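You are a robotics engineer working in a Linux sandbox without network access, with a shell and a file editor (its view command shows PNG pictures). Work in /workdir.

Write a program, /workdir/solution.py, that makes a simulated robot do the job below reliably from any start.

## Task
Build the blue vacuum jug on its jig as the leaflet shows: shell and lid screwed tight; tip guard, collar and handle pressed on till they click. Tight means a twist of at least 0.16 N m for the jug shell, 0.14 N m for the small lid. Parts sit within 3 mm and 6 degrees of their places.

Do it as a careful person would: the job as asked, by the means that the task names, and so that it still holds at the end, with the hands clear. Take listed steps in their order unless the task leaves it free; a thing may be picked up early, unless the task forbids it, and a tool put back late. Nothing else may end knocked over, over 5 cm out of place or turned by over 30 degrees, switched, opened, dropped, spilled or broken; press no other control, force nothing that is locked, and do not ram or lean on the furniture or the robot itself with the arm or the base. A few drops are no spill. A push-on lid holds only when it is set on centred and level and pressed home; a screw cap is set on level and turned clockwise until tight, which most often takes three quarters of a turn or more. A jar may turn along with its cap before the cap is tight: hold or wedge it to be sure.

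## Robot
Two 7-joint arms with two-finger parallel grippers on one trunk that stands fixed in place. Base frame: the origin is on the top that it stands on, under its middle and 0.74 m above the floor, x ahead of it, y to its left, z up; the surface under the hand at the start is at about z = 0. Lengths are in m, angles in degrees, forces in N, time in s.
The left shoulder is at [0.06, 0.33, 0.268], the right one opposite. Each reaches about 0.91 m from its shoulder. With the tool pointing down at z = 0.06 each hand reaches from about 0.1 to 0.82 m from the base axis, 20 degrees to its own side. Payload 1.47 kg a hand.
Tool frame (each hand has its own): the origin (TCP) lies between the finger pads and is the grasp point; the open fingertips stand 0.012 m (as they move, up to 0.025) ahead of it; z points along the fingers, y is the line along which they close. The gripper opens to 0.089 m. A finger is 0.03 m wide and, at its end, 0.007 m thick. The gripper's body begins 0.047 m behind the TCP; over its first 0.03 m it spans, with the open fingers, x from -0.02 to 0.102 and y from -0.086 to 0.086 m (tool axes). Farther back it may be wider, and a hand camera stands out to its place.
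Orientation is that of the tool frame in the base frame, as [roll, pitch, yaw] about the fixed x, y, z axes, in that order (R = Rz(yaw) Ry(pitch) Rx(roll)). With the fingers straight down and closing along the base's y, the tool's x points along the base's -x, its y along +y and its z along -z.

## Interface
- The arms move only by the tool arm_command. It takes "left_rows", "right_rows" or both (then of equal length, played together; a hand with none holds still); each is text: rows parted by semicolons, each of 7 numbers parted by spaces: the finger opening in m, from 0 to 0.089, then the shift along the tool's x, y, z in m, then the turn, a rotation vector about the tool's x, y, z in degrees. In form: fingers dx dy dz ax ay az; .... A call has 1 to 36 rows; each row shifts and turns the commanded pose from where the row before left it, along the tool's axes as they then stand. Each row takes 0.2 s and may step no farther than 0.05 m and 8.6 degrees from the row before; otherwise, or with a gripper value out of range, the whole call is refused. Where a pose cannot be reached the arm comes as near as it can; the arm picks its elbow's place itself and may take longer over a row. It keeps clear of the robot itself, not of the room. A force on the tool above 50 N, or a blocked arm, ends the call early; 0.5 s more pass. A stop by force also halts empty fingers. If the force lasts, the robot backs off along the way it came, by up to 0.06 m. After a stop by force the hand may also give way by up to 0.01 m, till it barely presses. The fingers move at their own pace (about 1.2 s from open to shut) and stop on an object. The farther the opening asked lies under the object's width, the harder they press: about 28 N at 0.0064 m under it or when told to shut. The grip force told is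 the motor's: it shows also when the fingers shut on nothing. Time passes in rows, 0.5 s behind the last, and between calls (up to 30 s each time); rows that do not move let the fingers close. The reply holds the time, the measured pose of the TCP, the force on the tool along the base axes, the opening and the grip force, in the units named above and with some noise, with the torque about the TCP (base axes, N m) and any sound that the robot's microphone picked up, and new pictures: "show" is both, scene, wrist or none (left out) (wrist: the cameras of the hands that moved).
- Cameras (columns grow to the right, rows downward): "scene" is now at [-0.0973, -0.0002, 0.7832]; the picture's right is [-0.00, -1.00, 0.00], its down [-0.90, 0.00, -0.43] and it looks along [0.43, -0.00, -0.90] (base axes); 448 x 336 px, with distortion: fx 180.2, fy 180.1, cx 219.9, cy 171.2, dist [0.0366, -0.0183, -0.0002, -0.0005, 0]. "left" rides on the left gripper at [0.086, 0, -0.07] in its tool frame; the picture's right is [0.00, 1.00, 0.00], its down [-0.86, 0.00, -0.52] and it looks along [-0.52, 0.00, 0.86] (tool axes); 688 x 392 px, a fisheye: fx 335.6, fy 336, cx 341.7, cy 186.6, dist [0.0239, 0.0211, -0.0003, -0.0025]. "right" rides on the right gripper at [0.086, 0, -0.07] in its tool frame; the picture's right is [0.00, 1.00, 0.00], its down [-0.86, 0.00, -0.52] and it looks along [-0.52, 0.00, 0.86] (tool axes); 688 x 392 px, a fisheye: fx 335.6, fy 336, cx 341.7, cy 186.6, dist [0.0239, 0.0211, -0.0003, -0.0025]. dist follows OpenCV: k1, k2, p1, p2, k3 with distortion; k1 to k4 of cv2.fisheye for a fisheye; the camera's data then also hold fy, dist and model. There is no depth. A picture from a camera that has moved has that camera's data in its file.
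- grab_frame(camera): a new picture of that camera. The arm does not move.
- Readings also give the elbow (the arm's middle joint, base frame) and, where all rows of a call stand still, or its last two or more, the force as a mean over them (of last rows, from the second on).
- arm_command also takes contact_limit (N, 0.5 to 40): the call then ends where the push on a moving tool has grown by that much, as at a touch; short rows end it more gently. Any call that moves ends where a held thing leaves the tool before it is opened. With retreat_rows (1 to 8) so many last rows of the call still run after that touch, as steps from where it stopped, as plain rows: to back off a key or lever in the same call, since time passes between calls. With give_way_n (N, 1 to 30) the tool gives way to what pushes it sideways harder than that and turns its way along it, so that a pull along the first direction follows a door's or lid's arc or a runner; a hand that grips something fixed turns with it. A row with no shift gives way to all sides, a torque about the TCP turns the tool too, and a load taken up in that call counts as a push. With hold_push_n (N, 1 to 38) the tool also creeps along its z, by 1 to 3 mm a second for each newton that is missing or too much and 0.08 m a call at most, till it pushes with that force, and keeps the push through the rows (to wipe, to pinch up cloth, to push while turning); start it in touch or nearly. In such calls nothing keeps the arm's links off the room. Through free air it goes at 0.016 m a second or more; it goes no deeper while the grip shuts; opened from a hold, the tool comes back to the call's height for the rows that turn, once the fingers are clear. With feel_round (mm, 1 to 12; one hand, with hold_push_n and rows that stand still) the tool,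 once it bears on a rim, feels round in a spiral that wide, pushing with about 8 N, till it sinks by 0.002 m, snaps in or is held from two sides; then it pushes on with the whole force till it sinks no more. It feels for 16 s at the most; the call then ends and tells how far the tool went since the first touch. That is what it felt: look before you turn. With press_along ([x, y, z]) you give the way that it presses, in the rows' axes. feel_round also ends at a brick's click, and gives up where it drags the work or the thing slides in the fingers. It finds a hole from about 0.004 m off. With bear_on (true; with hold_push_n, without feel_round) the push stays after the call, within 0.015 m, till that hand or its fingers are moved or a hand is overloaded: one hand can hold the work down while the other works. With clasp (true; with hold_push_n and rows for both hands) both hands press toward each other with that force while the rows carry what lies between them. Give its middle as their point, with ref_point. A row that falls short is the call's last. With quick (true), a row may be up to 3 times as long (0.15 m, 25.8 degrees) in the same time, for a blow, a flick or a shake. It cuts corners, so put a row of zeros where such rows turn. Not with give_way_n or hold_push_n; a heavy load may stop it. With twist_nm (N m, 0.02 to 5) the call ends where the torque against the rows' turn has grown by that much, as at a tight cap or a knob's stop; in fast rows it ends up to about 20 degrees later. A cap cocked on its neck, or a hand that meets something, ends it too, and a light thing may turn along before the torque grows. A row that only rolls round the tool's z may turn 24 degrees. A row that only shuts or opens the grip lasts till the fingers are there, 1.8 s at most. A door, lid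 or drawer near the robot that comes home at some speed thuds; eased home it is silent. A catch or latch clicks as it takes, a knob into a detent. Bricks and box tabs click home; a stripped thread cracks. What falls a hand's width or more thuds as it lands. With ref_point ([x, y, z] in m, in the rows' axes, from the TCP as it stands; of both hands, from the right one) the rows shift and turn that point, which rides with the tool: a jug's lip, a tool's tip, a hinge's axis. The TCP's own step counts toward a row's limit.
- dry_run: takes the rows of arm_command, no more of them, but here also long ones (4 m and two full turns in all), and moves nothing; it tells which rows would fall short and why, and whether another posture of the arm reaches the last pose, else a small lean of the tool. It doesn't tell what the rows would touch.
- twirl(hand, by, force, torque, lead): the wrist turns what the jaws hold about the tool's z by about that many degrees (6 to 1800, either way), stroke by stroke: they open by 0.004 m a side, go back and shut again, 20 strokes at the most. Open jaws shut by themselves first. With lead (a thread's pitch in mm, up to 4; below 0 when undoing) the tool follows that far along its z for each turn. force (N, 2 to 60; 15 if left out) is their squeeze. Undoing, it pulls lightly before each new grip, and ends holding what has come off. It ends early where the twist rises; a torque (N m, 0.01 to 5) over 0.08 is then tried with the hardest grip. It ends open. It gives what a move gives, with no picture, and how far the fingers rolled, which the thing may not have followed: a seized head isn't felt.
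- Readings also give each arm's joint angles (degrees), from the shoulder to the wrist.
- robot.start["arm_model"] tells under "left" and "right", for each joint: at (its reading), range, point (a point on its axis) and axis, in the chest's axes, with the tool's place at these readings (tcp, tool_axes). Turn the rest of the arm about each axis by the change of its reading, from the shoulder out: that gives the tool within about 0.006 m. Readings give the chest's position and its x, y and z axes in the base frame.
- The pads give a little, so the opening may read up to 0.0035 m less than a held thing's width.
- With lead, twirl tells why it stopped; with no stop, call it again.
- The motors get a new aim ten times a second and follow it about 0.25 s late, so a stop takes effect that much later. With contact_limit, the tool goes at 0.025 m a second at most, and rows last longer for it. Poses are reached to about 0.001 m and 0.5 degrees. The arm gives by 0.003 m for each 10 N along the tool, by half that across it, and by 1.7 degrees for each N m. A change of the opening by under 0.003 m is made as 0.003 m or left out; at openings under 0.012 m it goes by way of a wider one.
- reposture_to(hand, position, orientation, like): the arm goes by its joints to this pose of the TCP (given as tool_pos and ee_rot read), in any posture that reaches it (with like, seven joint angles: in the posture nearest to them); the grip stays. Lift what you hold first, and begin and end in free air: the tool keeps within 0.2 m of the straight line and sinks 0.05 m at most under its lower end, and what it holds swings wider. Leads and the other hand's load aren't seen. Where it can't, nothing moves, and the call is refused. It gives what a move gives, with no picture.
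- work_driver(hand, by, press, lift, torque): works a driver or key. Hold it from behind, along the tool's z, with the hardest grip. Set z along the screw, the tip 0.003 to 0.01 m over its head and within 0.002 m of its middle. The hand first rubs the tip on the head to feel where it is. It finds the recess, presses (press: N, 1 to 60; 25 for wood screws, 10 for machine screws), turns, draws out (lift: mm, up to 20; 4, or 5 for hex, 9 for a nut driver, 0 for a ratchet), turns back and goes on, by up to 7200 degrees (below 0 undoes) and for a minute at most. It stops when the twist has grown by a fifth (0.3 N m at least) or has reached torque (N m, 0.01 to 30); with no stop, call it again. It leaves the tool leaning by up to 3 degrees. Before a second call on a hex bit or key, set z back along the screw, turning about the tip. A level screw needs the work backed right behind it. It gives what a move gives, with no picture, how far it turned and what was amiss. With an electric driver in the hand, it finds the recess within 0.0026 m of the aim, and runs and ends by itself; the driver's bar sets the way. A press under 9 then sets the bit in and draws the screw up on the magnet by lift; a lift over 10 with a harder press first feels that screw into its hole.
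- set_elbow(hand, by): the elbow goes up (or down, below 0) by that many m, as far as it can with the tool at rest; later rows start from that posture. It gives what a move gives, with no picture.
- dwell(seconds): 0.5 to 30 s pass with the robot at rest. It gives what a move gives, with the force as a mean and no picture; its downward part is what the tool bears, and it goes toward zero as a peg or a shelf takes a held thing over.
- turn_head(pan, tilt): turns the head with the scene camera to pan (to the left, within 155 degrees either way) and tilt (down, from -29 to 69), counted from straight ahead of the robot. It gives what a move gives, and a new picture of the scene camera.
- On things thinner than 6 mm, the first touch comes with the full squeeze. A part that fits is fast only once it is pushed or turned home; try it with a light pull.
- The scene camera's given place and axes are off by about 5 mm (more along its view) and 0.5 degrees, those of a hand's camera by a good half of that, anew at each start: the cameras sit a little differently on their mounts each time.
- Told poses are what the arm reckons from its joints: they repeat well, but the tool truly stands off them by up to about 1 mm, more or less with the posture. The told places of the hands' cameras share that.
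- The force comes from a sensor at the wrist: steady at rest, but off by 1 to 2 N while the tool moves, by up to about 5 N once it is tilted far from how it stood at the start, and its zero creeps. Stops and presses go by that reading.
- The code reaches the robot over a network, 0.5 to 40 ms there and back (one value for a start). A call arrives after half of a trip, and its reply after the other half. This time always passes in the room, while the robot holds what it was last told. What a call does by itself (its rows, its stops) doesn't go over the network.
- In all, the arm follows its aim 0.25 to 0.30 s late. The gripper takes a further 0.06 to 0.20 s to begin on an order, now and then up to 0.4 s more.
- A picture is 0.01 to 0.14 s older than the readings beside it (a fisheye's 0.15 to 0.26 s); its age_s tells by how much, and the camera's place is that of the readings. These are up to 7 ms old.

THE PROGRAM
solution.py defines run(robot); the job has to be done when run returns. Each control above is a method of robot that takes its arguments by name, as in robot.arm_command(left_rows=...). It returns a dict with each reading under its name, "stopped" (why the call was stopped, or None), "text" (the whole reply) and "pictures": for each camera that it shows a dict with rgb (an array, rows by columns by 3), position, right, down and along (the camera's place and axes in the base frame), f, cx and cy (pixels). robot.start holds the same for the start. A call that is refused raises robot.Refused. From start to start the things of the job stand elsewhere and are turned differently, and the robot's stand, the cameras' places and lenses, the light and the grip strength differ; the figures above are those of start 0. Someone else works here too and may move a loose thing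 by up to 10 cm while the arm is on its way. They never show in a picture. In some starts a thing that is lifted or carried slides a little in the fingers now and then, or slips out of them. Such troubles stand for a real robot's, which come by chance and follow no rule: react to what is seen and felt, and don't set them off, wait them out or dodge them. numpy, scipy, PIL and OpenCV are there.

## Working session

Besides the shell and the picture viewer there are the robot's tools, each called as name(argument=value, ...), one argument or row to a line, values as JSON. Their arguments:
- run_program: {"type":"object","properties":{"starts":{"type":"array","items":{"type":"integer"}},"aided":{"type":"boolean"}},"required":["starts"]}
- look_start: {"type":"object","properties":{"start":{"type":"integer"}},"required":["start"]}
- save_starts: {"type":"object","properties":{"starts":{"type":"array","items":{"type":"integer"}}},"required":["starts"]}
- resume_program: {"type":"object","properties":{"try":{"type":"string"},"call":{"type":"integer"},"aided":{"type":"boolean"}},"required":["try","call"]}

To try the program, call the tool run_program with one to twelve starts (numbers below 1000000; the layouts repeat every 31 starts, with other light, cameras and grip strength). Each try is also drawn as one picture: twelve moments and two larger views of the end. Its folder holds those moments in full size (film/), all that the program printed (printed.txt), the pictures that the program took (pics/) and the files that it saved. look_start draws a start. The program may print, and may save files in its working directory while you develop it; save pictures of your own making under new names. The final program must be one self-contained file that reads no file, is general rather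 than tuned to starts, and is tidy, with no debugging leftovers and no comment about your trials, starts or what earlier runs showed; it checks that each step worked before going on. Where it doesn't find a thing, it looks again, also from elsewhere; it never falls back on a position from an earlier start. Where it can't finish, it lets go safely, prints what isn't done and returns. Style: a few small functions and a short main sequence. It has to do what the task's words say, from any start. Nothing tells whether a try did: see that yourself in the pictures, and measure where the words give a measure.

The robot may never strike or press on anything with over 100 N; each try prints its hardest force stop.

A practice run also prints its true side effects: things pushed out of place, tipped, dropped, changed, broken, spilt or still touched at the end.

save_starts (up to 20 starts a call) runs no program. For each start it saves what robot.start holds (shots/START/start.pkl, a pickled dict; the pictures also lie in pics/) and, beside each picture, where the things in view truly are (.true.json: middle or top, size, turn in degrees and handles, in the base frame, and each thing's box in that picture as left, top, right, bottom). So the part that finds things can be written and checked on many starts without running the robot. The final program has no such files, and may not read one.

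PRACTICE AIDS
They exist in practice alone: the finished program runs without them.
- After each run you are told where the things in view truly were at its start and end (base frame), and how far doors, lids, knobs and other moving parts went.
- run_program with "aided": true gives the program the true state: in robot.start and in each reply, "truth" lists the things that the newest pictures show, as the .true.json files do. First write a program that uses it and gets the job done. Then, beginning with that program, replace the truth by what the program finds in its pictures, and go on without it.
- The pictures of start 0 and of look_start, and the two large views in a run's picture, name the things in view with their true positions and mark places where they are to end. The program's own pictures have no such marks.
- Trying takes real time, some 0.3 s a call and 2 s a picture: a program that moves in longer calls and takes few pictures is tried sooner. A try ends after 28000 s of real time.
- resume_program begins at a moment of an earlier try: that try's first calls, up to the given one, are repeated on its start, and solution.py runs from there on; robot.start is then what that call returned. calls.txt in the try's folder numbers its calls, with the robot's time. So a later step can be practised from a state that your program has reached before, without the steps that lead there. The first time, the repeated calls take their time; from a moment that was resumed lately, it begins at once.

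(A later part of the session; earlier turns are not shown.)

```bash
cd /workdir && wc -l src/*.py && cat src/1_geometry.py src/2_parts.py
```

```text
  184 src/1_geometry.py
  101 src/2_parts.py
  250 src/3_vision.py
  297 src/4_arms.py
  121 src/5_cell.py
  238 src/6_steps.py
  197 src/7_work.py
 1388 total
import itertools
import math
import warnings
from dataclasses import dataclass, field
from functools import cached_property

import cv2
import numpy as np
from scipy.interpolate import PchipInterpolator
from scipy.sparse.csgraph import dijkstra
from scipy.spatial.transform import Rotation

warnings.filterwarnings("ignore", "Gimbal lock")

MM = 0.001
UP = np.array([0.0, 0.0, 1.0])
OPEN = 0.089
BENCH = np.array([(-0.04, 0.68), (-0.72, 0.84)])


class Trouble(Exception):
    """A step did not work out; the message says what was seen or felt."""


# ---------------------------------------------------------------- geometry

def turn(axis, degrees):
    return Rotation.from_euler(axis, degrees, degrees=True).as_matrix()


def tool_down(yaw, lean=0.0):
    """Fingers down, camera toward `yaw`; with `lean` the fingers point away from the camera's side."""
    return turn("z", yaw) @ turn("y", lean) @ np.diag([1.0, -1.0, -1.0])


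def heading(vector):
    return math.degrees(math.atan2(vector[1], vector[0]))


def wrap(degrees):
    return (degrees + 180.0) % 360.0 - 180.0


def norm(vectors):
    vectors = np.asarray(vectors, float)
    return np.sqrt(np.einsum("...i,...i", vectors, vectors))


@dataclass
class Pose:
    p: np.ndarray = (0, 0, 0)
    R: np.ndarray = field(default_factory=lambda: np.eye(3))

    def __post_init__(self):
        self.p = np.array(self.p, float)

    def __matmul__(self, other):
        return Pose(self.p + self.R @ other.p, self.R @ other.R)

    def inverse(self):
        return Pose(-self.R.T @ self.p, self.R.T)

    def apply(self, points):
        return np.asarray(points) @ self.R.T + self.p

    def shifted(self, by):
        return Pose(self.p + by, self.R)

    def backed(self, by):
        return self.shifted(-by * self.R[:, 2])

    def spun(self, degrees, about):
        """Turned about the vertical through the point `about`."""
        spin = turn("z", degrees)
        return Pose(about + spin @ (self.p - about), spin @ self.R)

    @property
    def yaw(self):
        return heading(self.R[:, 0])

    @property
    def angle(self):
        return math.degrees(Rotation.from_matrix(self.R).magnitude())

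    @property
    def tilt(self):
        return math.degrees(math.acos(np.clip(self.R[2, 2], -1, 1)))


def cylinder(pose, radius, low, high):
    """Distance function of a cylinder along the z axis of `pose`."""
    def distance(points):
        local = (points - pose.p) @ pose.R
        side = np.hypot(local[..., 0], local[..., 1]) - radius
        end = np.maximum(low - local[..., 2], local[..., 2] - high)
        return np.where((side > 0) & (end > 0), np.hypot(side, end), np.maximum(side, end))
    return distance


def polyhedron(pose, faces):
    """Distance function of the solid behind faces given as (normal x, y, z, offset)."""
    faces = np.array(faces, float)
    return lambda points: ((points - pose.p) @ pose.R @ faces[:, :3].T - faces[:, 3]).max(-1)


def nudged(pose, by):
    """The pose shifted (m) and turned (degrees) about its own origin, along and about the outer axes."""
    return Pose(pose.p + by[:3], Rotation.from_rotvec(by[3:], degrees=True).as_matrix() @ pose.R)


def circle(radius, height, count):
    angles = np.arange(count) * 2 * math.pi / count
    return np.column_stack([radius * np.cos(angles), radius * np.sin(angles), np.full(count, height)])


class Shape:
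    """A body turned from a section of (radius, height) corners, with blocks added, and the edges that it shows:
    round rims (radius, height) and lines through points. All are given in mm."""

    CELL, MARGIN = 0.25 * MM, 0.09

    def __init__(self, section=(), rims=(), blocks=(), lines=()):
        self.section = np.array(section, float).reshape(-1, 2) * MM
        self.blocks = np.array(blocks, float).reshape(-1, 3, 2) * MM
        strokes = [(np.array(a) * MM, np.array(b) * MM) for line in lines for a, b in zip(line, line[1:])]
        self.marks = [(a + t * (b - a), (b - a) / norm(b - a)) for a, b in strokes for t in self.steps(a, b)]
        self.marks += [(p * MM, np.cross(UP, p) / r) for r, z in rims for p in circle(r, z, int(12 + 2 * r))]
        self.hulls = [np.array(list(itertools.product(*block))) for block in self.blocks]
        self.hulls += [np.array([p for p, _ in self.marks])] if self.marks else []
        self.radius = max([*self.section[:, 0], *norm(np.vstack(self.hulls)[:, :2])])
        self.height = np.vstack(self.hulls)[:, 2].max()
        if len(self.section):
            self.hulls.append(np.vstack([circle(r, z, 24) for r, z in self.section]))
            cells = np.round((self.section + [0, self.MARGIN]) / self.CELL).astype(np.int32)
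            solid = cv2.fillPoly(np.zeros((cells.max(0) + int(self.MARGIN / self.CELL))[::-1], np.uint8), [cells], 1)
            outer, inner = (cv2.distanceTransform(m, cv2.DIST_L2, cv2.DIST_MASK_PRECISE) for m in (1 - solid, solid))
            self.table = (outer - inner) * self.CELL

    @staticmethod
    def steps(a, b):
        count = int(np.clip(norm(b - a) / 0.0025, 1, 30))
        return (np.arange(count) + 0.5) / count

    def distance(self, points):
        """Signed distance of points given in the body's own frame."""
        least = np.full(points.shape[:-1], np.inf)
        if len(self.section):
            cell = np.stack([points[..., 2] + self.MARGIN, norm(points[..., :2])], -1) / self.CELL
            inside = np.clip(cell + 0.5, 0, np.array(self.table.shape) - 1).astype(int)
            least = self.table[inside[..., 0], inside[..., 1]] + np.maximum(0, norm(cell - inside) - 1) * self.CELL
        for block in self.blocks:
            beyond = np.maximum(block[:, 0] - points, points - block[:, 1])
            least = np.minimum(least, norm(np.maximum(beyond, 0)) + np.minimum(beyond.max(-1), 0))
        return least

    def at(self, pose):
        return lambda points: self.distance((points - pose.p) @ pose.R)

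    def edges(self, eye):
        """Points and directions of the edges and of the outline as seen from `eye` (own frame)."""
        found = list(self.marks)
        for (r, z), side in zip(self.section, np.roll(self.section, -1, 0) - self.section):
            for t in self.steps(0, side) if side[1] > 0.3 * norm(side) and r > 0 else []:
                radius, height = r + t * side[0], z + t * side[1]
                cosine = (radius + side[0] / side[1] * (eye[2] - height)) / max(norm(eye[:2]), 1e-6)
                for sign in (-1, 1) if abs(cosine) < 1 else ():
                    angle = math.atan2(eye[1], eye[0]) + sign * math.acos(cosine)
                    out = np.array([math.cos(angle), math.sin(angle), 0])
                    found.append((radius * out + height * UP, (side[0] * out + side[1] * UP) / norm(side)))
        return np.array(found).transpose(1, 0, 2)


def hidden(points, eye, solids):
    """Which points have one of the solids between them and the eye."""
    blocked, lengths = np.zeros(len(points), bool), norm(eye - points)
    for solid in solids:
        rays, along = np.arange(len(points)), np.full(len(points), 1.2 * MM)
        while len(rays):
            gaps = solid(points[rays] + (eye - points[rays]) * (along / lengths[rays])[:, None])
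            blocked[rays[gaps < -0.5 * MM]] = True
            along = along + np.maximum(gaps, 0.3 * MM + 0.02 * along)
            going = ~blocked[rays] & (along < lengths[rays] - 0.02)
            rays, along = rays[going], along[going]
    return blocked


# ---------------------------------------------------------------- the things on the bench

def smooth(*corners):
    """A rounded run of a section through the given (radius, height) corners."""
    radii, heights = np.array(corners, float).T
    steps = np.linspace(heights[0], heights[-1], int((heights[-1] - heights[0]) / 2))
    return list(zip(PchipInterpolator(heights, radii)(steps), steps))


def tube(inner, outer, height):
    section = [(inner, 0), (outer, 0), (outer, height), (inner, height)]
    return Shape(section, rims=section[1:])


def oblong(x0, x1, half, z):
    return [(x1, -half, z), (x0, -half, z), (x0, half, z), (x1, half, z), (x1, -half, z)]


def lying(height, tilt):
    return Pose([0, 0, height * MM], turn("y", tilt))


@dataclass(eq=False)
class Thing:
    """What a thing looks like. A tint is the log colour from above less the bench's, as brightness, blue and green;
    `sheen` widens it. `tumbled` lists other ways to rest than upright, each with its tint. `plain` is the least share
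    of its edges that a picture of it shows."""
    name: str
    shape: Shape
    tint: tuple
    sheen: float = 1.0
    tumbled: tuple = ()
    headings: range = range(1)
    plain: float = 0.55

    def middle(self, pose):
        return pose.apply(self.shape.height / 2 * UP)

    def solid(self, pose):
        if self is LEAFLET:
            return polyhedron(pose, [(-0.866, 0, 0.5, 0.004), (1, 0, 0, 0.2), (0, 1, 0, 0.217), (0, -1, 0, 0.217),
                                     (0, 0, 1, 0.27)])
        return self.shape.at(pose)


ANY_WAY = range(0, 360, 5)
LEAFLET = Thing("leaflet", Shape(
    lines=[[(153, -210, 265), (0, -210, 0), (0, 210, 0), (153, 210, 265)]]), (0.3, 0.2, 0.03), sheen=2,
    headings=range(-12, 13, 4))
JIG = Thing("jig", Shape(
    blocks=[[(-60, 60), (-60, 60), (0, 12)], [(-12, 12), (-82, 82), (0, 3)]],
    lines=[oblong(-60, 60, 60, 12)] + [[(y, x, z) for x, y, z in oblong(s * 82.3, s * 62, 12, 3)[:4]]
                                       for s in (-1, 1)]),
    (0.62, 0.39, 0.02), headings=range(-40, 41, 5))
CUP = Thing("cup", Shape(
    [(7, 0), (40.7, 0), (40.7, 33), (36.5, 33), (36.5, 12), (7, 12)],
    rims=[(40.7, 0), (40.7, 33), (36.5, 33)]), (-0.57, 0.44, 0), sheen=2, plain=0.5)
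STAND = Thing("handle stand", Shape(
    blocks=[[(-37, 37), (-20, 20), (0, 4)], [(9.5, 23.4), (-7.8, 7.8), (0, 103)]],
    lines=[oblong(-36.8, 36.8, 20, 4)] + [[(x, y, 10), (x, y, 103)] for x in (9.5, 23.4) for y in (-7.8, 7.8)]),
    (-0.38, 0.36, -0.01), sheen=1.5, headings=ANY_WAY)
CAP = Thing("base cap", Shape(
    [(0, 0), (44, 0), (44, 12), (39.5, 12), (39.5, 20), (37.2, 20), (37.2, 10), (0, 10)],
    rims=[(44, 12), (39.5, 20.1), (37.2, 20.1), (37.2, 10.3)]), (0.29, 0.47, -0.05))
GUARD = Thing("tip guard", tube(4.8, 7.45, 11.1), (-0.36, -0.39, -0.28), sheen=3, plain=0.3)
CUSHION = Thing("cushion", tube(7.9, 18.1, 11.7), (-0.49, 0.35, -0.01))
LINER = Thing("liner", Shape(
    [(0, 0), (3.5, 0), (3.5, 8), *smooth((29, 8), (33.5, 12), (34.8, 20), (34.8, 68), (31.8, 86), (26.2, 100),
                                         (19.2, 111)), (19.2, 135.8), (15.3, 135.8), (15.3, 100), (0, 100)],
    rims=[(19.2, 135.8), (15.3, 135.8)]),
    (-0.45, 0.54, -0.11), sheen=1.5, plain=0.4, tumbled=((lying(26.5, 75.2), (0.12, 0.41, -0.04)),))
GASKET = Thing("gasket", tube(14.6, 22.2, 11), (0.07, 0.22, 0))
SHELL = Thing("shell", Shape(
    [(42, 0), *smooth((44, 0), (44.2, 30), (43.4, 60), (41.2, 85), (36.8, 104), (30.3, 120.7)),
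     (25.2, 120.7), (25.2, 136.4), (22.5, 136.4), (22.5, 117), (33, 104), (40, 60)],
    rims=[(44, 0), (30.3, 120.7), (25.2, 136.4), (22.5, 136.4)]),
    (-0.31, 0.77, 0.02), sheen=2, tumbled=((lying(47.7, 93.6), (0.52, 0.69, 0.04)),))
RING = Thing("trim ring", Shape(
    [(26.3, 0), (31, 0), (31, 4.3), (26.3, 4.3)], rims=[(26.3, 4.3), (31, 4.3)]), (0.14, 0.07, -0.01))
COLLAR = Thing("collar", Shape(
    [(26, 0), (30.6, 0), (29.7, 8), (29.7, 35), (22.5, 35), (22.5, 14), (15.5, 14), (15.5, 11), (26, 11)],
    rims=[(30.6, 0.2), (29.7, 35), (22.5, 35)],
    blocks=[[(-44, -28), (-7.8, 7.8), (12, 25)], [(20, 38), (-7, 7), (27, 36)]],
    lines=[[(25.4, -15.5, 35), (43.9, 0, 35.6), (25.4, 15.5, 35)], oblong(-44, -30, 7.9, 25.1)[:4],
           oblong(-40.7, -32.5, 4.1, 25.1)]), (-0.14, 0.38, -0.05), headings=ANY_WAY)
HANDLE = Thing("handle", Shape(
    blocks=[[(-16, 27), (-6.5, 6.5), (104, 114)], [(-26, -19), (-6.5, 6.5), (15, 106)],
            [(16, 23.5), (-4, 4), (94, 104)]],
    lines=[[(27.3, y, 110.8), (-7.8, y, 110.8), (-19.5, y, 105.9), (-24.4, y, 94.2), (-24.4, y, 16)]
           for y in (-7.45, 7.45)] + [[(x, -6, z), (x, 6, z)] for x, z in ((27.3, 114.1), (-26.3, 16))]),
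    (-0.38, 0.36, -0.01), headings=ANY_WAY)
STRAINER = Thing("strainer", Shape(
    [(0, 0), (13, 0), (14, 40), (21.2, 40), (21.2, 42), (12.5, 42), (12, 2), (0, 2)],
    rims=[(13, 0), (21.2, 42), (12.5, 42)]), (-0.3, -0.4, 0.17), sheen=4)
LID = Thing("lid", Shape(
    [(0, 0), (21, 0), (21, 13), (30.1, 13), (30.1, 25), (0, 25)], rims=[(30.1, 14.5), (30.1, 25.1)],
    blocks=[[(-44, 3), (-7, 7), (25, 27)], [(-44, -30), (-7, 7), (27, 31)]],
    lines=[[(-40, -7, 31.3), (3.7, -7, 27), (3.7, 7, 27), (-40, 7, 31.3)], [(-44.3, -3, 31.3), (-44.3, 3, 31.3)]]),
    (0.67, 0.57, 0.02), headings=ANY_WAY)
```

```bash
cd /workdir && cat src/3_vision.py src/4_arms.py
```

```text
# ---------------------------------------------------------------- seeing

TINT_AXES = np.array([[1 / 3, -1, -0.5], [1 / 3, 0, 1], [1 / 3, 1, -0.5]])


def sample(image, pixels):
    if not pixels.size:
        return np.zeros(pixels.shape[:-1] + image.shape[2:])
    grid = pixels.astype(np.float32).reshape(-1, pixels.shape[-2], 2)
    return cv2.remap(image, grid, None, cv2.INTER_LINEAR).reshape(pixels.shape[:-1] + image.shape[2:])


def square(reach, step):
    """Level shifts that fill a square."""
    steps = np.arange(-math.ceil(reach / step), math.ceil(reach / step) + 1) * step
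    return np.array(list(itertools.product(steps, steps, [0])))


def bench_grid(spans, level, cell):
    x, y = (np.arange(low, high, cell) for low, high in spans)
    return np.stack(np.broadcast_arrays(x[:, None], y, level), -1)


def edge_field(tone, floor):
    """Per pixel: the edge's direction as a doubled-angle vector of length 0 to 1, and its contrast."""
    smooth = cv2.GaussianBlur(tone, (0, 0), 0.7)
    gx, gy = cv2.Sobel(smooth, -1, 1, 0) / 8, cv2.Sobel(smooth, -1, 0, 1) / 8
    power = (gx * gx + gy * gy).sum(2)
    scale = power + max(floor ** 2, 6 * np.median(power[power > 0]))
    return np.dstack([(gx * gx - gy * gy).sum(2) / scale, 2 * (gx * gy).sum(2) / scale, np.sqrt(power)])


def adjust(misfit, count):
    """Robust least squares for `count` unknowns, each in units of its expected spread around zero."""
    x = np.zeros(count)
    for scale in (20, 5, 2, 1, 0.5, 0.5, 0.5):
        errors = misfit(x)
        J = np.array([misfit(x + 0.01 * step) - errors for step in np.eye(count)]) / 0.01
        weighted = J / (1 + (errors / scale) ** 2)
        x -= np.linalg.solve(weighted @ J.T + np.eye(count), weighted @ errors + x)
    return x


class View:
    """A hand camera's picture, with the camera's pose and the solids that are in its way."""

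    def __init__(self, picture, mount, blinds):
        axes = np.array([picture[name] for name in ("right", "down", "along")]).T
        self.told = Pose(picture["position"], Rotation.from_matrix(axes).as_matrix())
        self.pose, self.blinds = self.told @ mount, blinds
        self.focal, self.middle = np.array([picture["f"], picture["fy"]]), np.array([picture["cx"], picture["cy"]])
        self.lens = [*picture["dist"][::-1], 1]
        self.tone = np.log(picture["rgb"].astype(np.float32) + 15)
        self.field = edge_field(self.tone, 0.025)
        self.free = np.pad(np.ones(np.array(self.tone.shape[:2]) - 8, np.float32), 4)

    def project(self, points, camera=None):
        local = (points - (camera or self.pose).p) @ (camera or self.pose).R
        off = norm(local[..., :2]) + 1e-9
        angle = np.arctan2(off, local[..., 2])
        return local[..., :2] * (angle * np.polyval(self.lens, angle ** 2) / off)[..., None] * self.focal + self.middle

    def covers(self, pixels):
        return sample(self.free, pixels) > 0.5

    def claim(self, shape, pose):
        """Leave the pixels of a known thing out of all later searches."""
        for hull in shape.hulls:
            corners = cv2.convexHull(np.clip(self.project(pose.apply(hull)), -1e4, 1e4).round().astype(np.int32))
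            cv2.fillConvexPoly(self.free, corners, 0)
            cv2.polylines(self.free, [corners], True, 0, 2)

    def trace(self, points, directions):
        """The pixels of edge points, and the edges' normals in the picture."""
        pixels = self.project(points)
        along = self.project(points + MM * directions) - pixels
        return pixels, along[..., ::-1] * [1, -1] / norm(along)[..., None]

    def outline(self, shape, pose):
        """Points and directions of the shape's edges that this picture should show, and what share of all they are."""
        points, directions = shape.edges(pose.inverse().apply(self.pose.p))
        points, directions = pose.apply(points), directions @ pose.R.T
        facing = ~hidden(points, self.pose.p, [shape.at(pose)])
        shown = facing & self.covers(self.project(points)) & ~hidden(points, self.pose.p, self.blinds)
        return points[shown], directions[shown], shown.sum() / max(facing.sum(), 1)

    def evidence(self, pixels, normals):
        """How clearly an edge with the given normal runs through each pixel (-1 to 1), and its contrast."""
        field_here = sample(self.field, pixels)
        nx, ny = normals[..., 0], normals[..., 1]
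        return field_here[..., 0] * (nx * nx - ny * ny) + field_here[..., 1] * 2 * nx * ny, field_here[..., 2]

    def match(self, pixels, normals, reach):
        """For each pixel, how far along its normal the nearest edge lies (nan beyond `reach`)."""
        offsets = np.arange(-reach - 0.5, reach + 0.6, 0.5)
        clear, contrast = self.evidence(pixels[:, None] + offsets[:, None] * normals[:, None], normals[:, None])
        before, here, after = contrast[:, :-2], contrast[:, 1:-1], contrast[:, 2:]
        peak = (here > before) & (here >= after) & (clear[:, 1:-1] > 0.3)
        exact = offsets[1:-1] + 0.25 * (before - after) / np.minimum(before - 2 * here + after, -1e-9)
        nearest = np.where(peak, abs(exact), np.inf).argmin(1)
        return np.where(peak.any(1), exact[np.arange(len(pixels)), nearest], np.nan)

    def misfit(self, shape, pose, reach):
        """A function that tells how far the edges seen lie from the shape's, for another pose of it or the camera."""
        points, directions, _ = self.outline(shape, pose)
        pixels, normals = self.trace(points, directions)
        seen = pixels + self.match(pixels, normals, reach)[:, None] * normals
        points, normals, seen = (a[np.isfinite(seen[:, 0])] for a in (pose.inverse().apply(points), normals, seen))
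        return lambda other, camera=None: ((self.project(other.apply(points), camera) - seen) * normals).sum(1)

    def agreement(self, shape, pose, sight=0.25):
        """The share of the shape's edges that the picture shows in place; nan if under `sight` of them are in view."""
        points, directions, shown = self.outline(shape, pose)
        return (abs(self.match(*self.trace(points, directions), 1.5)) < 1).mean() if shown > sight else math.nan

    def slide(self, shape, poses, shifts):
        """The one of the poses, moved by the one of the shifts, that lays the shape's edges best on the picture's."""
        best, found = -math.inf, poses[0]
        for pose in poses:
            points, directions, _ = self.outline(shape, pose)
            if len(points):
                scores = self.evidence(*self.trace(points + shifts[:, None], directions))[0].mean(1)
                if scores.max() > best:
                    best, found = scores.max(), pose.shifted(shifts[scores.argmax()])
        return found

    def fit(self, shape, pose, play, frame=None):
        """Fit the pose to the nearest edges; `play` is how far it may shift along and turn about the frame's axes."""
        frame = frame or Pose(pose.p)
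        local = frame.inverse() @ pose

        def moved(x):
            return frame @ nudged(Pose([0, 0, 0]), play * x) @ local

        for reach in (3, 2, 1.5):
            misfit = self.misfit(shape, pose, reach)
            pose = moved(adjust(lambda x: misfit(moved(x)), 6))
        return pose

    def locate(self, thing, pose, reach, spins=None):
        """The pose of a thing at rest within `reach` of the given one and turned from it by about one of the spins."""
        spins = spins or (range(-9, 10, 3) if pose.tilt > 30 else thing.headings)
        pixel = norm(thing.middle(pose) - self.pose.p) / self.focal[0]
        pose = self.slide(thing.shape, [pose], square(reach, pixel))
        pose = self.slide(thing.shape, [pose.spun(s, thing.middle(pose)) for s in spins], square(5 * pixel, pixel))
        return self.fit(thing.shape, pose, np.array([3 * MM, 3 * MM, 0.3 * MM, 0, 0, 3 * (len(spins) > 1)]))

    def plan(self, level, cell):
        """The picture laid onto the level plane at that height: cell centres, log colours and what is in sight."""
        coarse = bench_grid(BENCH, level, 0.012)
        shown = self.covers(self.project(coarse))
        shown[shown] = ~hidden(coarse[shown], self.pose.p, self.blinds)
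        covered = np.vstack([coarse[shown], self.pose.p])[:, :2]
        places = bench_grid(np.array([covered.min(0) - 0.012, covered.max(0) + 0.012]).T, level, cell)
        pixels = self.project(places)
        clear = self.covers(pixels) & (sample(np.float32(shown), (places[..., 1::-1] - BENCH[::-1, 0]) / 0.012) > 0)
        blur = 0.4 * cell * self.focal[0] / (self.pose.p[2] - level)
        return places, sample(cv2.GaussianBlur(self.tone, (0, 0), blur), pixels), clear

    @cached_property
    def bench_tone(self):
        _, tones, clear = self.plan(0, 0.01)
        return np.median(tones[clear], 0)

    def guesses(self, thing, rest, tint):
        """(score, pose) for the places where the thing, resting that way, matches the picture in outline and tint."""
        eye = rest.inverse().apply(3 * UP)
        points, directions = thing.shape.edges(eye)
        shown = ~hidden(points, eye, [thing.shape.distance]) & (abs(directions @ rest.R[2]) < 0.7)
        points, directions = rest.apply(points[shown]), directions[shown] @ rest.R.T
        level = np.percentile(points[:, 2], 70 - rest.tilt / 3)
        near = abs(points[:, 2] - level) < 0.012 + rest.tilt / 5000
        middle = (points[near].min(0) + points[near].max(0)) / 2 * [1, 1, 0] * (rest.tilt > 0)
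        points, directions = points[near] - middle, directions[near]
        size = np.median(norm(points[:, :2]))
        headings = ANY_WAY[::2] if rest.tilt else [0] if len(thing.shape.section) else thing.headings
        cell = max(0.0015, size / (12 if len(headings) > 1 else 20))
        places, tones, clear = self.plan(level, cell)
        edges = cv2.split(edge_field(tones, 0.04) * clear[..., None])
        half = int(norm(points[:, :2]).max() / cell) + 2
        spins, maps = [turn("z", degrees) for degrees in headings], []
        for spin in spins:
            dx, dy = spin[:2] @ directions.T
            kernels = np.zeros((2 * half + 1, 2 * half + 1, 2), np.float32)
            np.add.at(kernels, tuple(np.round(spin[:2] @ points.T / cell).astype(int) + half),
                      np.column_stack([dx * dx - dy * dy, -2 * dx * dy]) / len(points))
            maps.append(sum(cv2.filter2D(edges[k], -1, kernels[..., k]) for k in (0, 1)))
        tints = (cv2.GaussianBlur(tones, (0, 0), 0.5 * size / cell) - self.bench_tone) @ TINT_AXES
        unlike = np.maximum(0, abs(tints - tint) - np.array([0.3, 0.06, 0.03]) * thing.sheen) @ [0.5, 2, 4]
        scores, found = np.max(maps, 0) - unlike, []
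        for _ in range(3):
            best = np.unravel_index(scores.argmax(), scores.shape)
            spin = spins[np.argmax([m[best] for m in maps])]
            found.append((scores[best], Pose(places[best] * [1, 1, 0] - spin @ middle, spin) @ rest))
            scores[norm(places - places[best]) < 0.025] = -1
        return found


def confirm(thing, pose, views):
    """How well the views, two at least, agree on a thing near that pose, and its pose in the best of them."""
    poses = [view.locate(thing, pose, 0.010) for view in views]
    shares = np.array([view.agreement(thing.shape, seen) for view, seen in zip(views, poses)])
    weights = np.isfinite(shares) / norm([view.pose.p - pose.p for view in views]) ** 3
    if np.count_nonzero(weights) < 2:
        return 0, pose
    return np.nansum(shares * weights) / weights.sum(), poses[np.nanargmax(shares * weights)]


def find(thing, views, hints=()):
    """The pose of a thing on the bench if the views agree on it, else None. `hints` are poses worth a try."""
    guesses = [(score, pose, view) for view in views for rest, tint in ((Pose([0, 0, 0]), thing.tint), *thing.tumbled)
               for score, pose in view.guesses(thing, rest, tint) if score > 0.35]
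    guesses = sorted(guesses, key=lambda guess: -guess[0])[:8] + [(0.6, h, view) for h in hints for view in views]
    best, found = 0, None
    DEBUG.clear()
    for score, pose, view in guesses:
        if score / 2 + 1 < best or (found and norm(pose.p - found.p) < 0.008):
            continue
        pose = view.locate(thing, pose, 0.004 + thing.shape.radius / 6)
        if view.agreement(thing.shape, pose) > thing.plain:
            share, pose = confirm(thing, pose, views)
            DEBUG.append((score, share, pose, view))
            if share > thing.plain and score / 2 + share > best:
                best, found = score / 2 + share, pose
    return found
DEBUG=[]


def calibrate(views, jig):
    """The camera's offset on its mount and the jig's pose, from one hand's views of the jig."""
    def state(x):
        return (nudged(Pose([0, 0, 0]), x[:6] * [3 * MM, 3 * MM, 5 * MM, 0.3, 0.3, 0.3]),
                nudged(jig, x[6:] * [5 * MM, 5 * MM, 0.5 * MM, 0.1, 0.1, 1]))

    def errors(x):
        mount, pose = state(x)
        return np.concatenate([misfit(pose, view.told @ mount) for misfit, view in zip(misfits, views)])

    loose = np.array([3 * MM, 3 * MM, 6 * MM, 0.5, 0.5, 1])
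    misfits = [view.misfit(JIG.shape, view.fit(JIG.shape, view.locate(JIG, jig, 0.014, range(-3, 4)), loose), 1.5) for view in views]
    for reach in (3, 2, 1.5):
        mount, pose = state(adjust(errors, 12))
        for view in views:
            view.pose = view.told @ mount
        misfits = [view.misfit(JIG.shape, pose, reach) for view in views]
    if not np.nanmedian([view.agreement(JIG.shape, pose) for view in views]) > 0.4:
        raise Trouble("the pictures of the jig do not agree with each other")
    return mount, Pose(pose.p * [1, 1, 0], turn("z", pose.yaw))

# ---------------------------------------------------------------- arms

CAMERA = Pose([0.086, 0, -0.07], turn("y", -31) @ turn("z", 90))
COLUMN = Shape([(0, 0), (68, 0), (80, 35), (80, 100), (62, 135), (62, 320), (0, 320)], rims=[(62, 320)])
PADS = 18
POSTURES = np.array([[-0.7 * swing, -10, swing, 130, 0, 55, 0] for swing in (0, -30, 30, -60, 60)], float)


def finger_reach(opening):
    """How far the fingertips stand ahead of the TCP; the jaws swing on 55 mm links."""
    return math.sqrt(0.055 ** 2 - (opening / 2 - 0.009) ** 2) - 0.030


def hand_balls(opening):
    """Balls (x, y, z, radius; tool frame) that cover the hand, those of the pads first."""
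    tip, half = finger_reach(opening), opening / 2
    balls = [(x, s * (half + r), tip - back, r) for s in (-1, 1) for x in (-0.011, 0, 0.011)
             for back, r in ((0.004, 0.004), (0.016, 0.006), (0.030, 0.007))]
    for s in (-1, 1):
        balls += [(0, s * (half + 0.014), tip - 0.047, 0.014), (0, s * (half + 0.030), tip - 0.070, 0.013)]
        balls += [(x, s * 0.042, -0.059, 0.013) for x in (-0.015, 0.015)]
        balls += [(0, s * 0.022, z, 0.034) for z in (-0.080, -0.120)]
    balls += [(-0.04, 0, -0.098, 0.026), (0.055, 0, -0.105, 0.015), (0.088, 0, -0.080, 0.024)]
    balls += [(0, 0, z, 0.046) for z in (-0.170, -0.215, -0.255)]
    return np.array(balls)


def hand_shape(opening):
    """The fingers and the hand's body, as far as they stand in the camera's way."""
    tip, half = finger_reach(opening) / MM, opening / 2 / MM
    finger = [(16, half + 0.5, half + 9, tip - 45, tip + 1), (13, half + 4, half + 18, tip - 60, tip - 7),
              (17, max(half - 14, 0), half + 42, -75, tip - 42), (36, 0, 57, -150, -45)]
    return Shape(blocks=[[(-x, x), sorted((s * inner, s * outer)), (back, front)]
                         for x, inner, outer, back, front in finger for s in (-1, 1)])


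@dataclass
class Load:
    """A part in the hand, how it is held, and its pose in the tool frame."""
    part: Thing
    hold: "Hold"
    pose: Pose

    @property
    def balls(self):
        points = np.vstack(self.part.shape.hulls)
        points = self.pose.apply(points[np.linspace(0, len(points) - 1, 60).astype(int)])
        return np.column_stack([points, np.full(len(points), 2 * MM)])


class Chain:
    """Kinematics of one arm, for many postures at a time (joint angles in degrees)."""

    def __init__(self, model, chest):
        self.zero, self.range = np.array(model["at"]), np.array(model["range"])
        self.points = np.array(model["point"] + [model["tcp"]]) + chest
        self.axes = np.array(model["axis"]) / norm(model["axis"])[:, None]
        self.tool = np.array(model["tool_axes"]).T

    def forward(self, q):
        """Tool places and axes, and the joints' places and axes."""
        R, p = np.tile(np.eye(3), (len(q), 1, 1)), np.tile(self.points[0], (len(q), 1))
        places, axes = [], []
        for i, angle in enumerate(np.radians(q - self.zero).T[..., None, None]):
            places.append(p)
            axes.append(R @ self.axes[i])
            cross = np.cross(np.eye(3), self.axes[i])
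            R = R @ (np.eye(3) + np.sin(angle) * cross + (1 - np.cos(angle)) * (cross @ cross))
            p = p + R @ (self.points[i + 1] - self.points[i])
        return p, R @ self.tool, np.stack(places, 1), np.stack(axes, 1)

    def solve(self, poses, seeds, steps=25):
        """Postures near the seeds that reach the poses, and which of them do. Joint 3 stays as seeded."""
        goal_p, goal_R = np.array([g.p for g in poses]), np.array([g.R for g in poses])
        q = np.array(seeds, float)
        for _ in range(steps):
            p, R, places, axes = self.forward(q)
            error = np.hstack([goal_p - p, 0.3 * Rotation.from_matrix(goal_R @ R.transpose(0, 2, 1)).as_rotvec()])
            J = np.concatenate([np.cross(axes, p[:, None] - places), 0.3 * axes], 2)
            J[:, 2] = 0
            step = (J @ np.linalg.solve(J.transpose(0, 2, 1) @ J + 1e-4 * np.eye(6), error[..., None]))[..., 0]
            q += np.degrees(step) * np.minimum(1, 0.6 / (abs(step).max(1, keepdims=True) + 1e-9))
            q[:, ::2] = wrap(q[:, ::2])
        return q, (norm(error) < 0.5 * MM) & (self.slack(q) > 1)

    def slack(self, q):
        return np.minimum(q - self.range[:, 0], self.range[:, 1] - q).min(1)

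    def balls(self, q, hand):
        """Centres of balls that cover hand, wrist, forearm, elbow and upper arm, and their radii."""
        p, R, places, axes = self.forward(q)
        shoulder, elbow, wrist = places[:, 1], places[:, 3], places[:, 4]
        along = np.sign(((elbow - wrist) * axes[:, 4]).sum(1, keepdims=True)) * axes[:, 4]
        links = [wrist + k * along for k in (0, 0.08, 0.16, 0.24)]
        links += [elbow + k * axes[:, 3] for k in (-0.07, 0, 0.07)]
        links += [shoulder + k * (places[:, 2] - shoulder) for k in (0.65, 0.35)]
        centres = np.concatenate([p[:, None] + hand[:, :3] @ R.transpose(0, 2, 1), np.stack(links, 1)], 1)
        return centres, np.append(hand[:, 3], [0.062] * len(links))


class Arm:
    """One arm: its readings, its camera, straight moves of the tool and planned moves by the joints."""

    def __init__(self, cell, side):
        self.cell, self.side = cell, side
        self.chain = Chain(cell.robot.start["arm_model"][side], cell.robot.start["chest position"])
        self.shoulder = self.chain.points[0]
        self.outward = 1 if side == "left" else -1
        self.opening = OPEN
        self.aimed = self.pose
        self.mount = Pose()
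        self.load = None

    def reading(self, name):
        return self.cell.readings[f"{self.side}_{name}"]

    @property
    def pose(self):
        return Pose(self.reading("tool_pos"), turn("xyz", self.reading("ee_rot")))

    @property
    def joints(self):
        return np.array(self.reading("joint angles"))

    @property
    def width(self):
        return self.reading("grip_width")

    @property
    def load_pose(self):
        return self.pose @ self.load.pose

    def follow(self, poses, **options):
        """Lead the tool through the poses, one row for each. Rows count from the commanded pose, `aimed`."""
        steps = [a.inverse() @ b for a, b in zip([self.aimed, *poses], poses)]
        rows = [(self.opening, *step.p, *Rotation.from_matrix(step.R).as_rotvec(degrees=True)) for step in steps]
        text = "; ".join(" ".join(f"{value:.6f}" for value in row) for row in rows)
        reply = self.cell.call("arm_command", **{f"{self.side}_rows": text}, **options)
        way, self.aimed = poses[-1].p - self.aimed.p, poses[-1]
        if "on the row's line" in reply["text"]:
            self.aimed = self.aimed.shifted(way * (way @ (self.pose.p - self.aimed.p)) / max(way @ way, 1e-12))
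        elif "hold_push_n" in options and not reply["stopped"]:
            self.aimed = Pose(self.pose.p, self.aimed.R)
        elif reply["stopped"] or norm(self.pose.p - self.aimed.p) > 0.005:
            self.aimed = self.pose
            why = reply["stopped"] or "it fell short"
            if options.keys().isdisjoint({"twist_nm", "feel_round"}) or "left the tool" in why or "its limit" in why:
                raise Trouble(f"the {self.side} hand did not get there ({why})")
        return reply

    def wait(self, rows=1, **options):
        return self.follow([self.aimed] * rows, **options)

    def fingers(self, opening):
        self.opening = float(np.clip(opening, 0, OPEN))
        self.wait(2)

    def move(self, goal, step=0.02, **options):
        """Move the tool along a straight line; tells whether a touch ended the move."""
        now = self.aimed
        by = np.append(goal.p - now.p, Rotation.from_matrix(goal.R @ now.R.T).as_rotvec(degrees=True))
        count = int(np.clip(math.ceil(max(norm(by[:3]) / step, norm(by[3:]) / 6)), 1, 36))
        return bool(self.follow([nudged(now, by * (k + 1) / count) for k in range(count)], **options)["stopped"])

    def rise(self, height, step=0.02, **options):
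        return self.move(self.aimed.shifted(height * UP), step, **options)

    def push(self, force, **options):
        """Push along the fingers with that force, giving way to the sides."""
        self.wait(8, hold_push_n=force, give_way_n=1, **options)

    def twist(self, about, degrees, rate=6, **options):
        """Turn the tool clockwise about the vertical through a point."""
        count = math.ceil(abs(degrees) / rate)
        self.follow([self.aimed.spun(-degrees * (k + 1) / count, about) for k in range(count)], **options)

    def settle(self, goal, point=(0, 0, 0)):
        """Move to the goal, and correct what the arm's sag and coarse steps leave over at a point of the tool frame."""
        self.move(goal)
        miss = goal.apply(point) - self.pose.apply(point)
        if abs(miss).max() > 0.65 * MM:
            self.move(goal.shifted(miss * (abs(miss) > 0.65 * MM)))

    def grasp(self, load, pose):
        """Shut the fingers on a part that lies at `pose`; they centre it between them."""
        self.fingers(load.hold.width - load.hold.squeeze)
        beside = self.pose.inverse().apply((pose @ load.pose.inverse()).p) * [1, 0, 1]
        self.load = Load(load.part, load.hold, load.pose.shifted(beside))
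        self.check_grip()

    def check_grip(self):
        hold = self.load.hold
        if not -min(0.0035, 0.8 * hold.squeeze) < self.width - hold.width < 0.003:
            raise Trouble(f"the fingers stand at {self.width / MM:.1f} mm, not at {hold.width / MM:.1f}")

    def release(self):
        opening, self.load = self.load.hold.width + 0.009, None
        self.fingers(opening)

    def look(self, blinds=()):
        picture = self.wait(show="wrist")["pictures"][self.side]
        return View(picture, self.mount, [hand_shape(self.width).at(self.pose), *blinds])

    def room(self, q, solids, opening=None, load=None):
        """For each posture, the least gap to the solids, the bench and the robot itself."""
        hand = hand_balls(self.width if opening is None else opening)
        bare = len(hand)
        hand = np.vstack([hand, (load or self.load).balls]) if load or self.load else hand
        centres, radii = self.chain.balls(q, hand)
        gaps = np.min([solid(centres) for solid in solids], 0) - radii
        above = (centres[..., 2] - radii)[:, :bare]
        above[:, :PADS] += np.where(above[:, :PADS] > -2 * MM, 1, 0)
        column = COLUMN.distance(centres[:, :len(hand) + 2] - self.shoulder * [1, 1, 0]) - radii[:len(hand) + 2]
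        other = self.cell.other(self)
        others, other_radii = other.chain.balls(other.joints[None], hand_balls(OPEN)[PADS:])
        between = (norm(centres[:, PADS:, None] - others[0]) - radii[PADS:, None] - other_radii).min((1, 2))
        beside = (cylinder(Pose(other.shoulder), 0.085, -0.3, 0.05)(centres) - radii).min(1)
        return np.min([gaps.min(1), above.min(1), column.min(1), between - 0.03, beside - 0.01], 0)

    def options(self, ways, solids, opening=None, load=None):
        """Rank the postures in which the arm can go each way (a list of tool poses) without a touch.

        Returns (cost, index of the way, posture at its first pose), the cheapest first."""
        index = np.repeat(np.arange(len(ways)), len(POSTURES))
        wrists = np.array([way[0].p - 0.25 * way[0].R[:, 2] for way in ways])[index] - self.shoulder
        q = np.tile(POSTURES, (len(ways), 1))
        q[:, 0] -= self.outward * np.degrees(np.arctan2(wrists[:, 1], wrists[:, 0]))
        cost, first = abs(q[:, 2]) / 60, None
        for k in range(len(ways[0])):
            before = q
            q, good = self.chain.solve([ways[i][k] for i in index], q, steps=12 if k else 35)
            gap = self.room(q, solids, opening, load)
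            good &= (gap > 0.002) & (q[:, 1] > -60) & ((k == 0) | (abs(q - before).max(1) < 70))
            cost = cost + (np.maximum(0, 1 - gap / 0.025) ** 2 * 8 + np.maximum(0, 1 - self.chain.slack(q) / 25) * 2
                           + np.maximum(0, 1 - q[:, 3] / 60) * 4 + abs(q[:, 6]) / 200)
            first = (first if k else q)[good]
            q, cost, index = q[good], cost[good], index[good]
            if not len(q):
                return []
        return [(cost[i], index[i], first[i]) for i in np.argsort(cost)]

    def route(self, goal, solids):
        """Postures to pass on a clear way to the posture `goal`, or None."""
        ends, solids = np.array([self.joints, goal]), [*solids, lambda points: points[..., 2]]
        shifts = [(x, y, z) for z in (0.05, 0.12, 0.22)
                  for x, y in ((0, 0), (0.07, 0), (-0.07, 0), (0, 0.07), (0, -0.07))]
        poses = [Pose(p + by, R) for p, R in zip(*self.chain.forward(ends)[:2]) for by in shifts]
        vias, good = self.chain.solve(poses, np.repeat(ends, len(shifts), 0), steps=15)
        rests = [[pan, lift - 25, 0, 115 - lift, 0, 65 + 2 * lift, ends[:, 6].mean()]
                 for pan in (0, 30, 60) for lift in (-5, 10)]
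        nodes = np.vstack([ends, vias[good], rests])
        gaps = self.room(nodes, solids)
        usable = (gaps > 0.015) | (np.arange(len(nodes)) < 2)
        nodes, gaps = nodes[usable], np.minimum(0.02, gaps[usable] - 0.003)
        lengths = norm((nodes[:, None] - nodes) * [1, 1, 1, 1, 0.4, 0.6, 0.2]) + 25
        clear = set()
        while True:
            total, before = dijkstra(lengths, indices=0, return_predecessors=True)
            if total[1] > 1e4:
                return None
            path = [1]
            while path[0]:
                path.insert(0, before[path[0]])
            for a, b in set(zip(path, path[1:])) - clear:
                t = np.linspace(0, 1, 5 + int(abs(nodes[a] - nodes[b]).max() / 2))
                along = np.clip(np.minimum(t, 1 - t) * lengths[a, b] / 60 - 0.3, 0, 1)
                wanted = along * 0.02 + (1 - along) * np.where(t < 0.5, gaps[a], gaps[b])
                if (self.room(nodes[a] + np.outer(t, nodes[b] - nodes[a]), solids) >= wanted).all():
                    clear.add((a, b))
                else:
                    lengths[a, b] = 1e5
            if clear.issuperset(zip(path, path[1:])):
                return nodes[path[1:]]

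    def travel(self, goal, solids):
        """Go by the joints to the posture `goal`; tells whether it got there."""
        path = self.route(goal, solids)
        for q in [] if path is None else path:
            pose = Pose(*(part[0] for part in self.chain.forward(q[None])[:2]))
            try:
                reply = self.cell.call("reposture_to", hand=self.side, position=pose.p.tolist(), like=q.tolist(),
                                       orientation=Rotation.from_matrix(pose.R).as_euler("xyz", degrees=True).tolist())
            except self.cell.robot.Refused:
                return False
            self.aimed = self.pose if reply["stopped"] else pose
            if reply["stopped"]:
                raise Trouble(f"the {self.side} arm was stopped on its way: {reply['stopped']}")
        return path is not None

    def go(self, ways, skip=()):
        """Go to the first pose of the best of the ways that can be reached; returns that way, or None."""
        for _, index, q in self.options(ways, self.cell.solids(skip))[:8]:
            if self.travel(q, self.cell.solids()):
                return ways[index]
        return None
```

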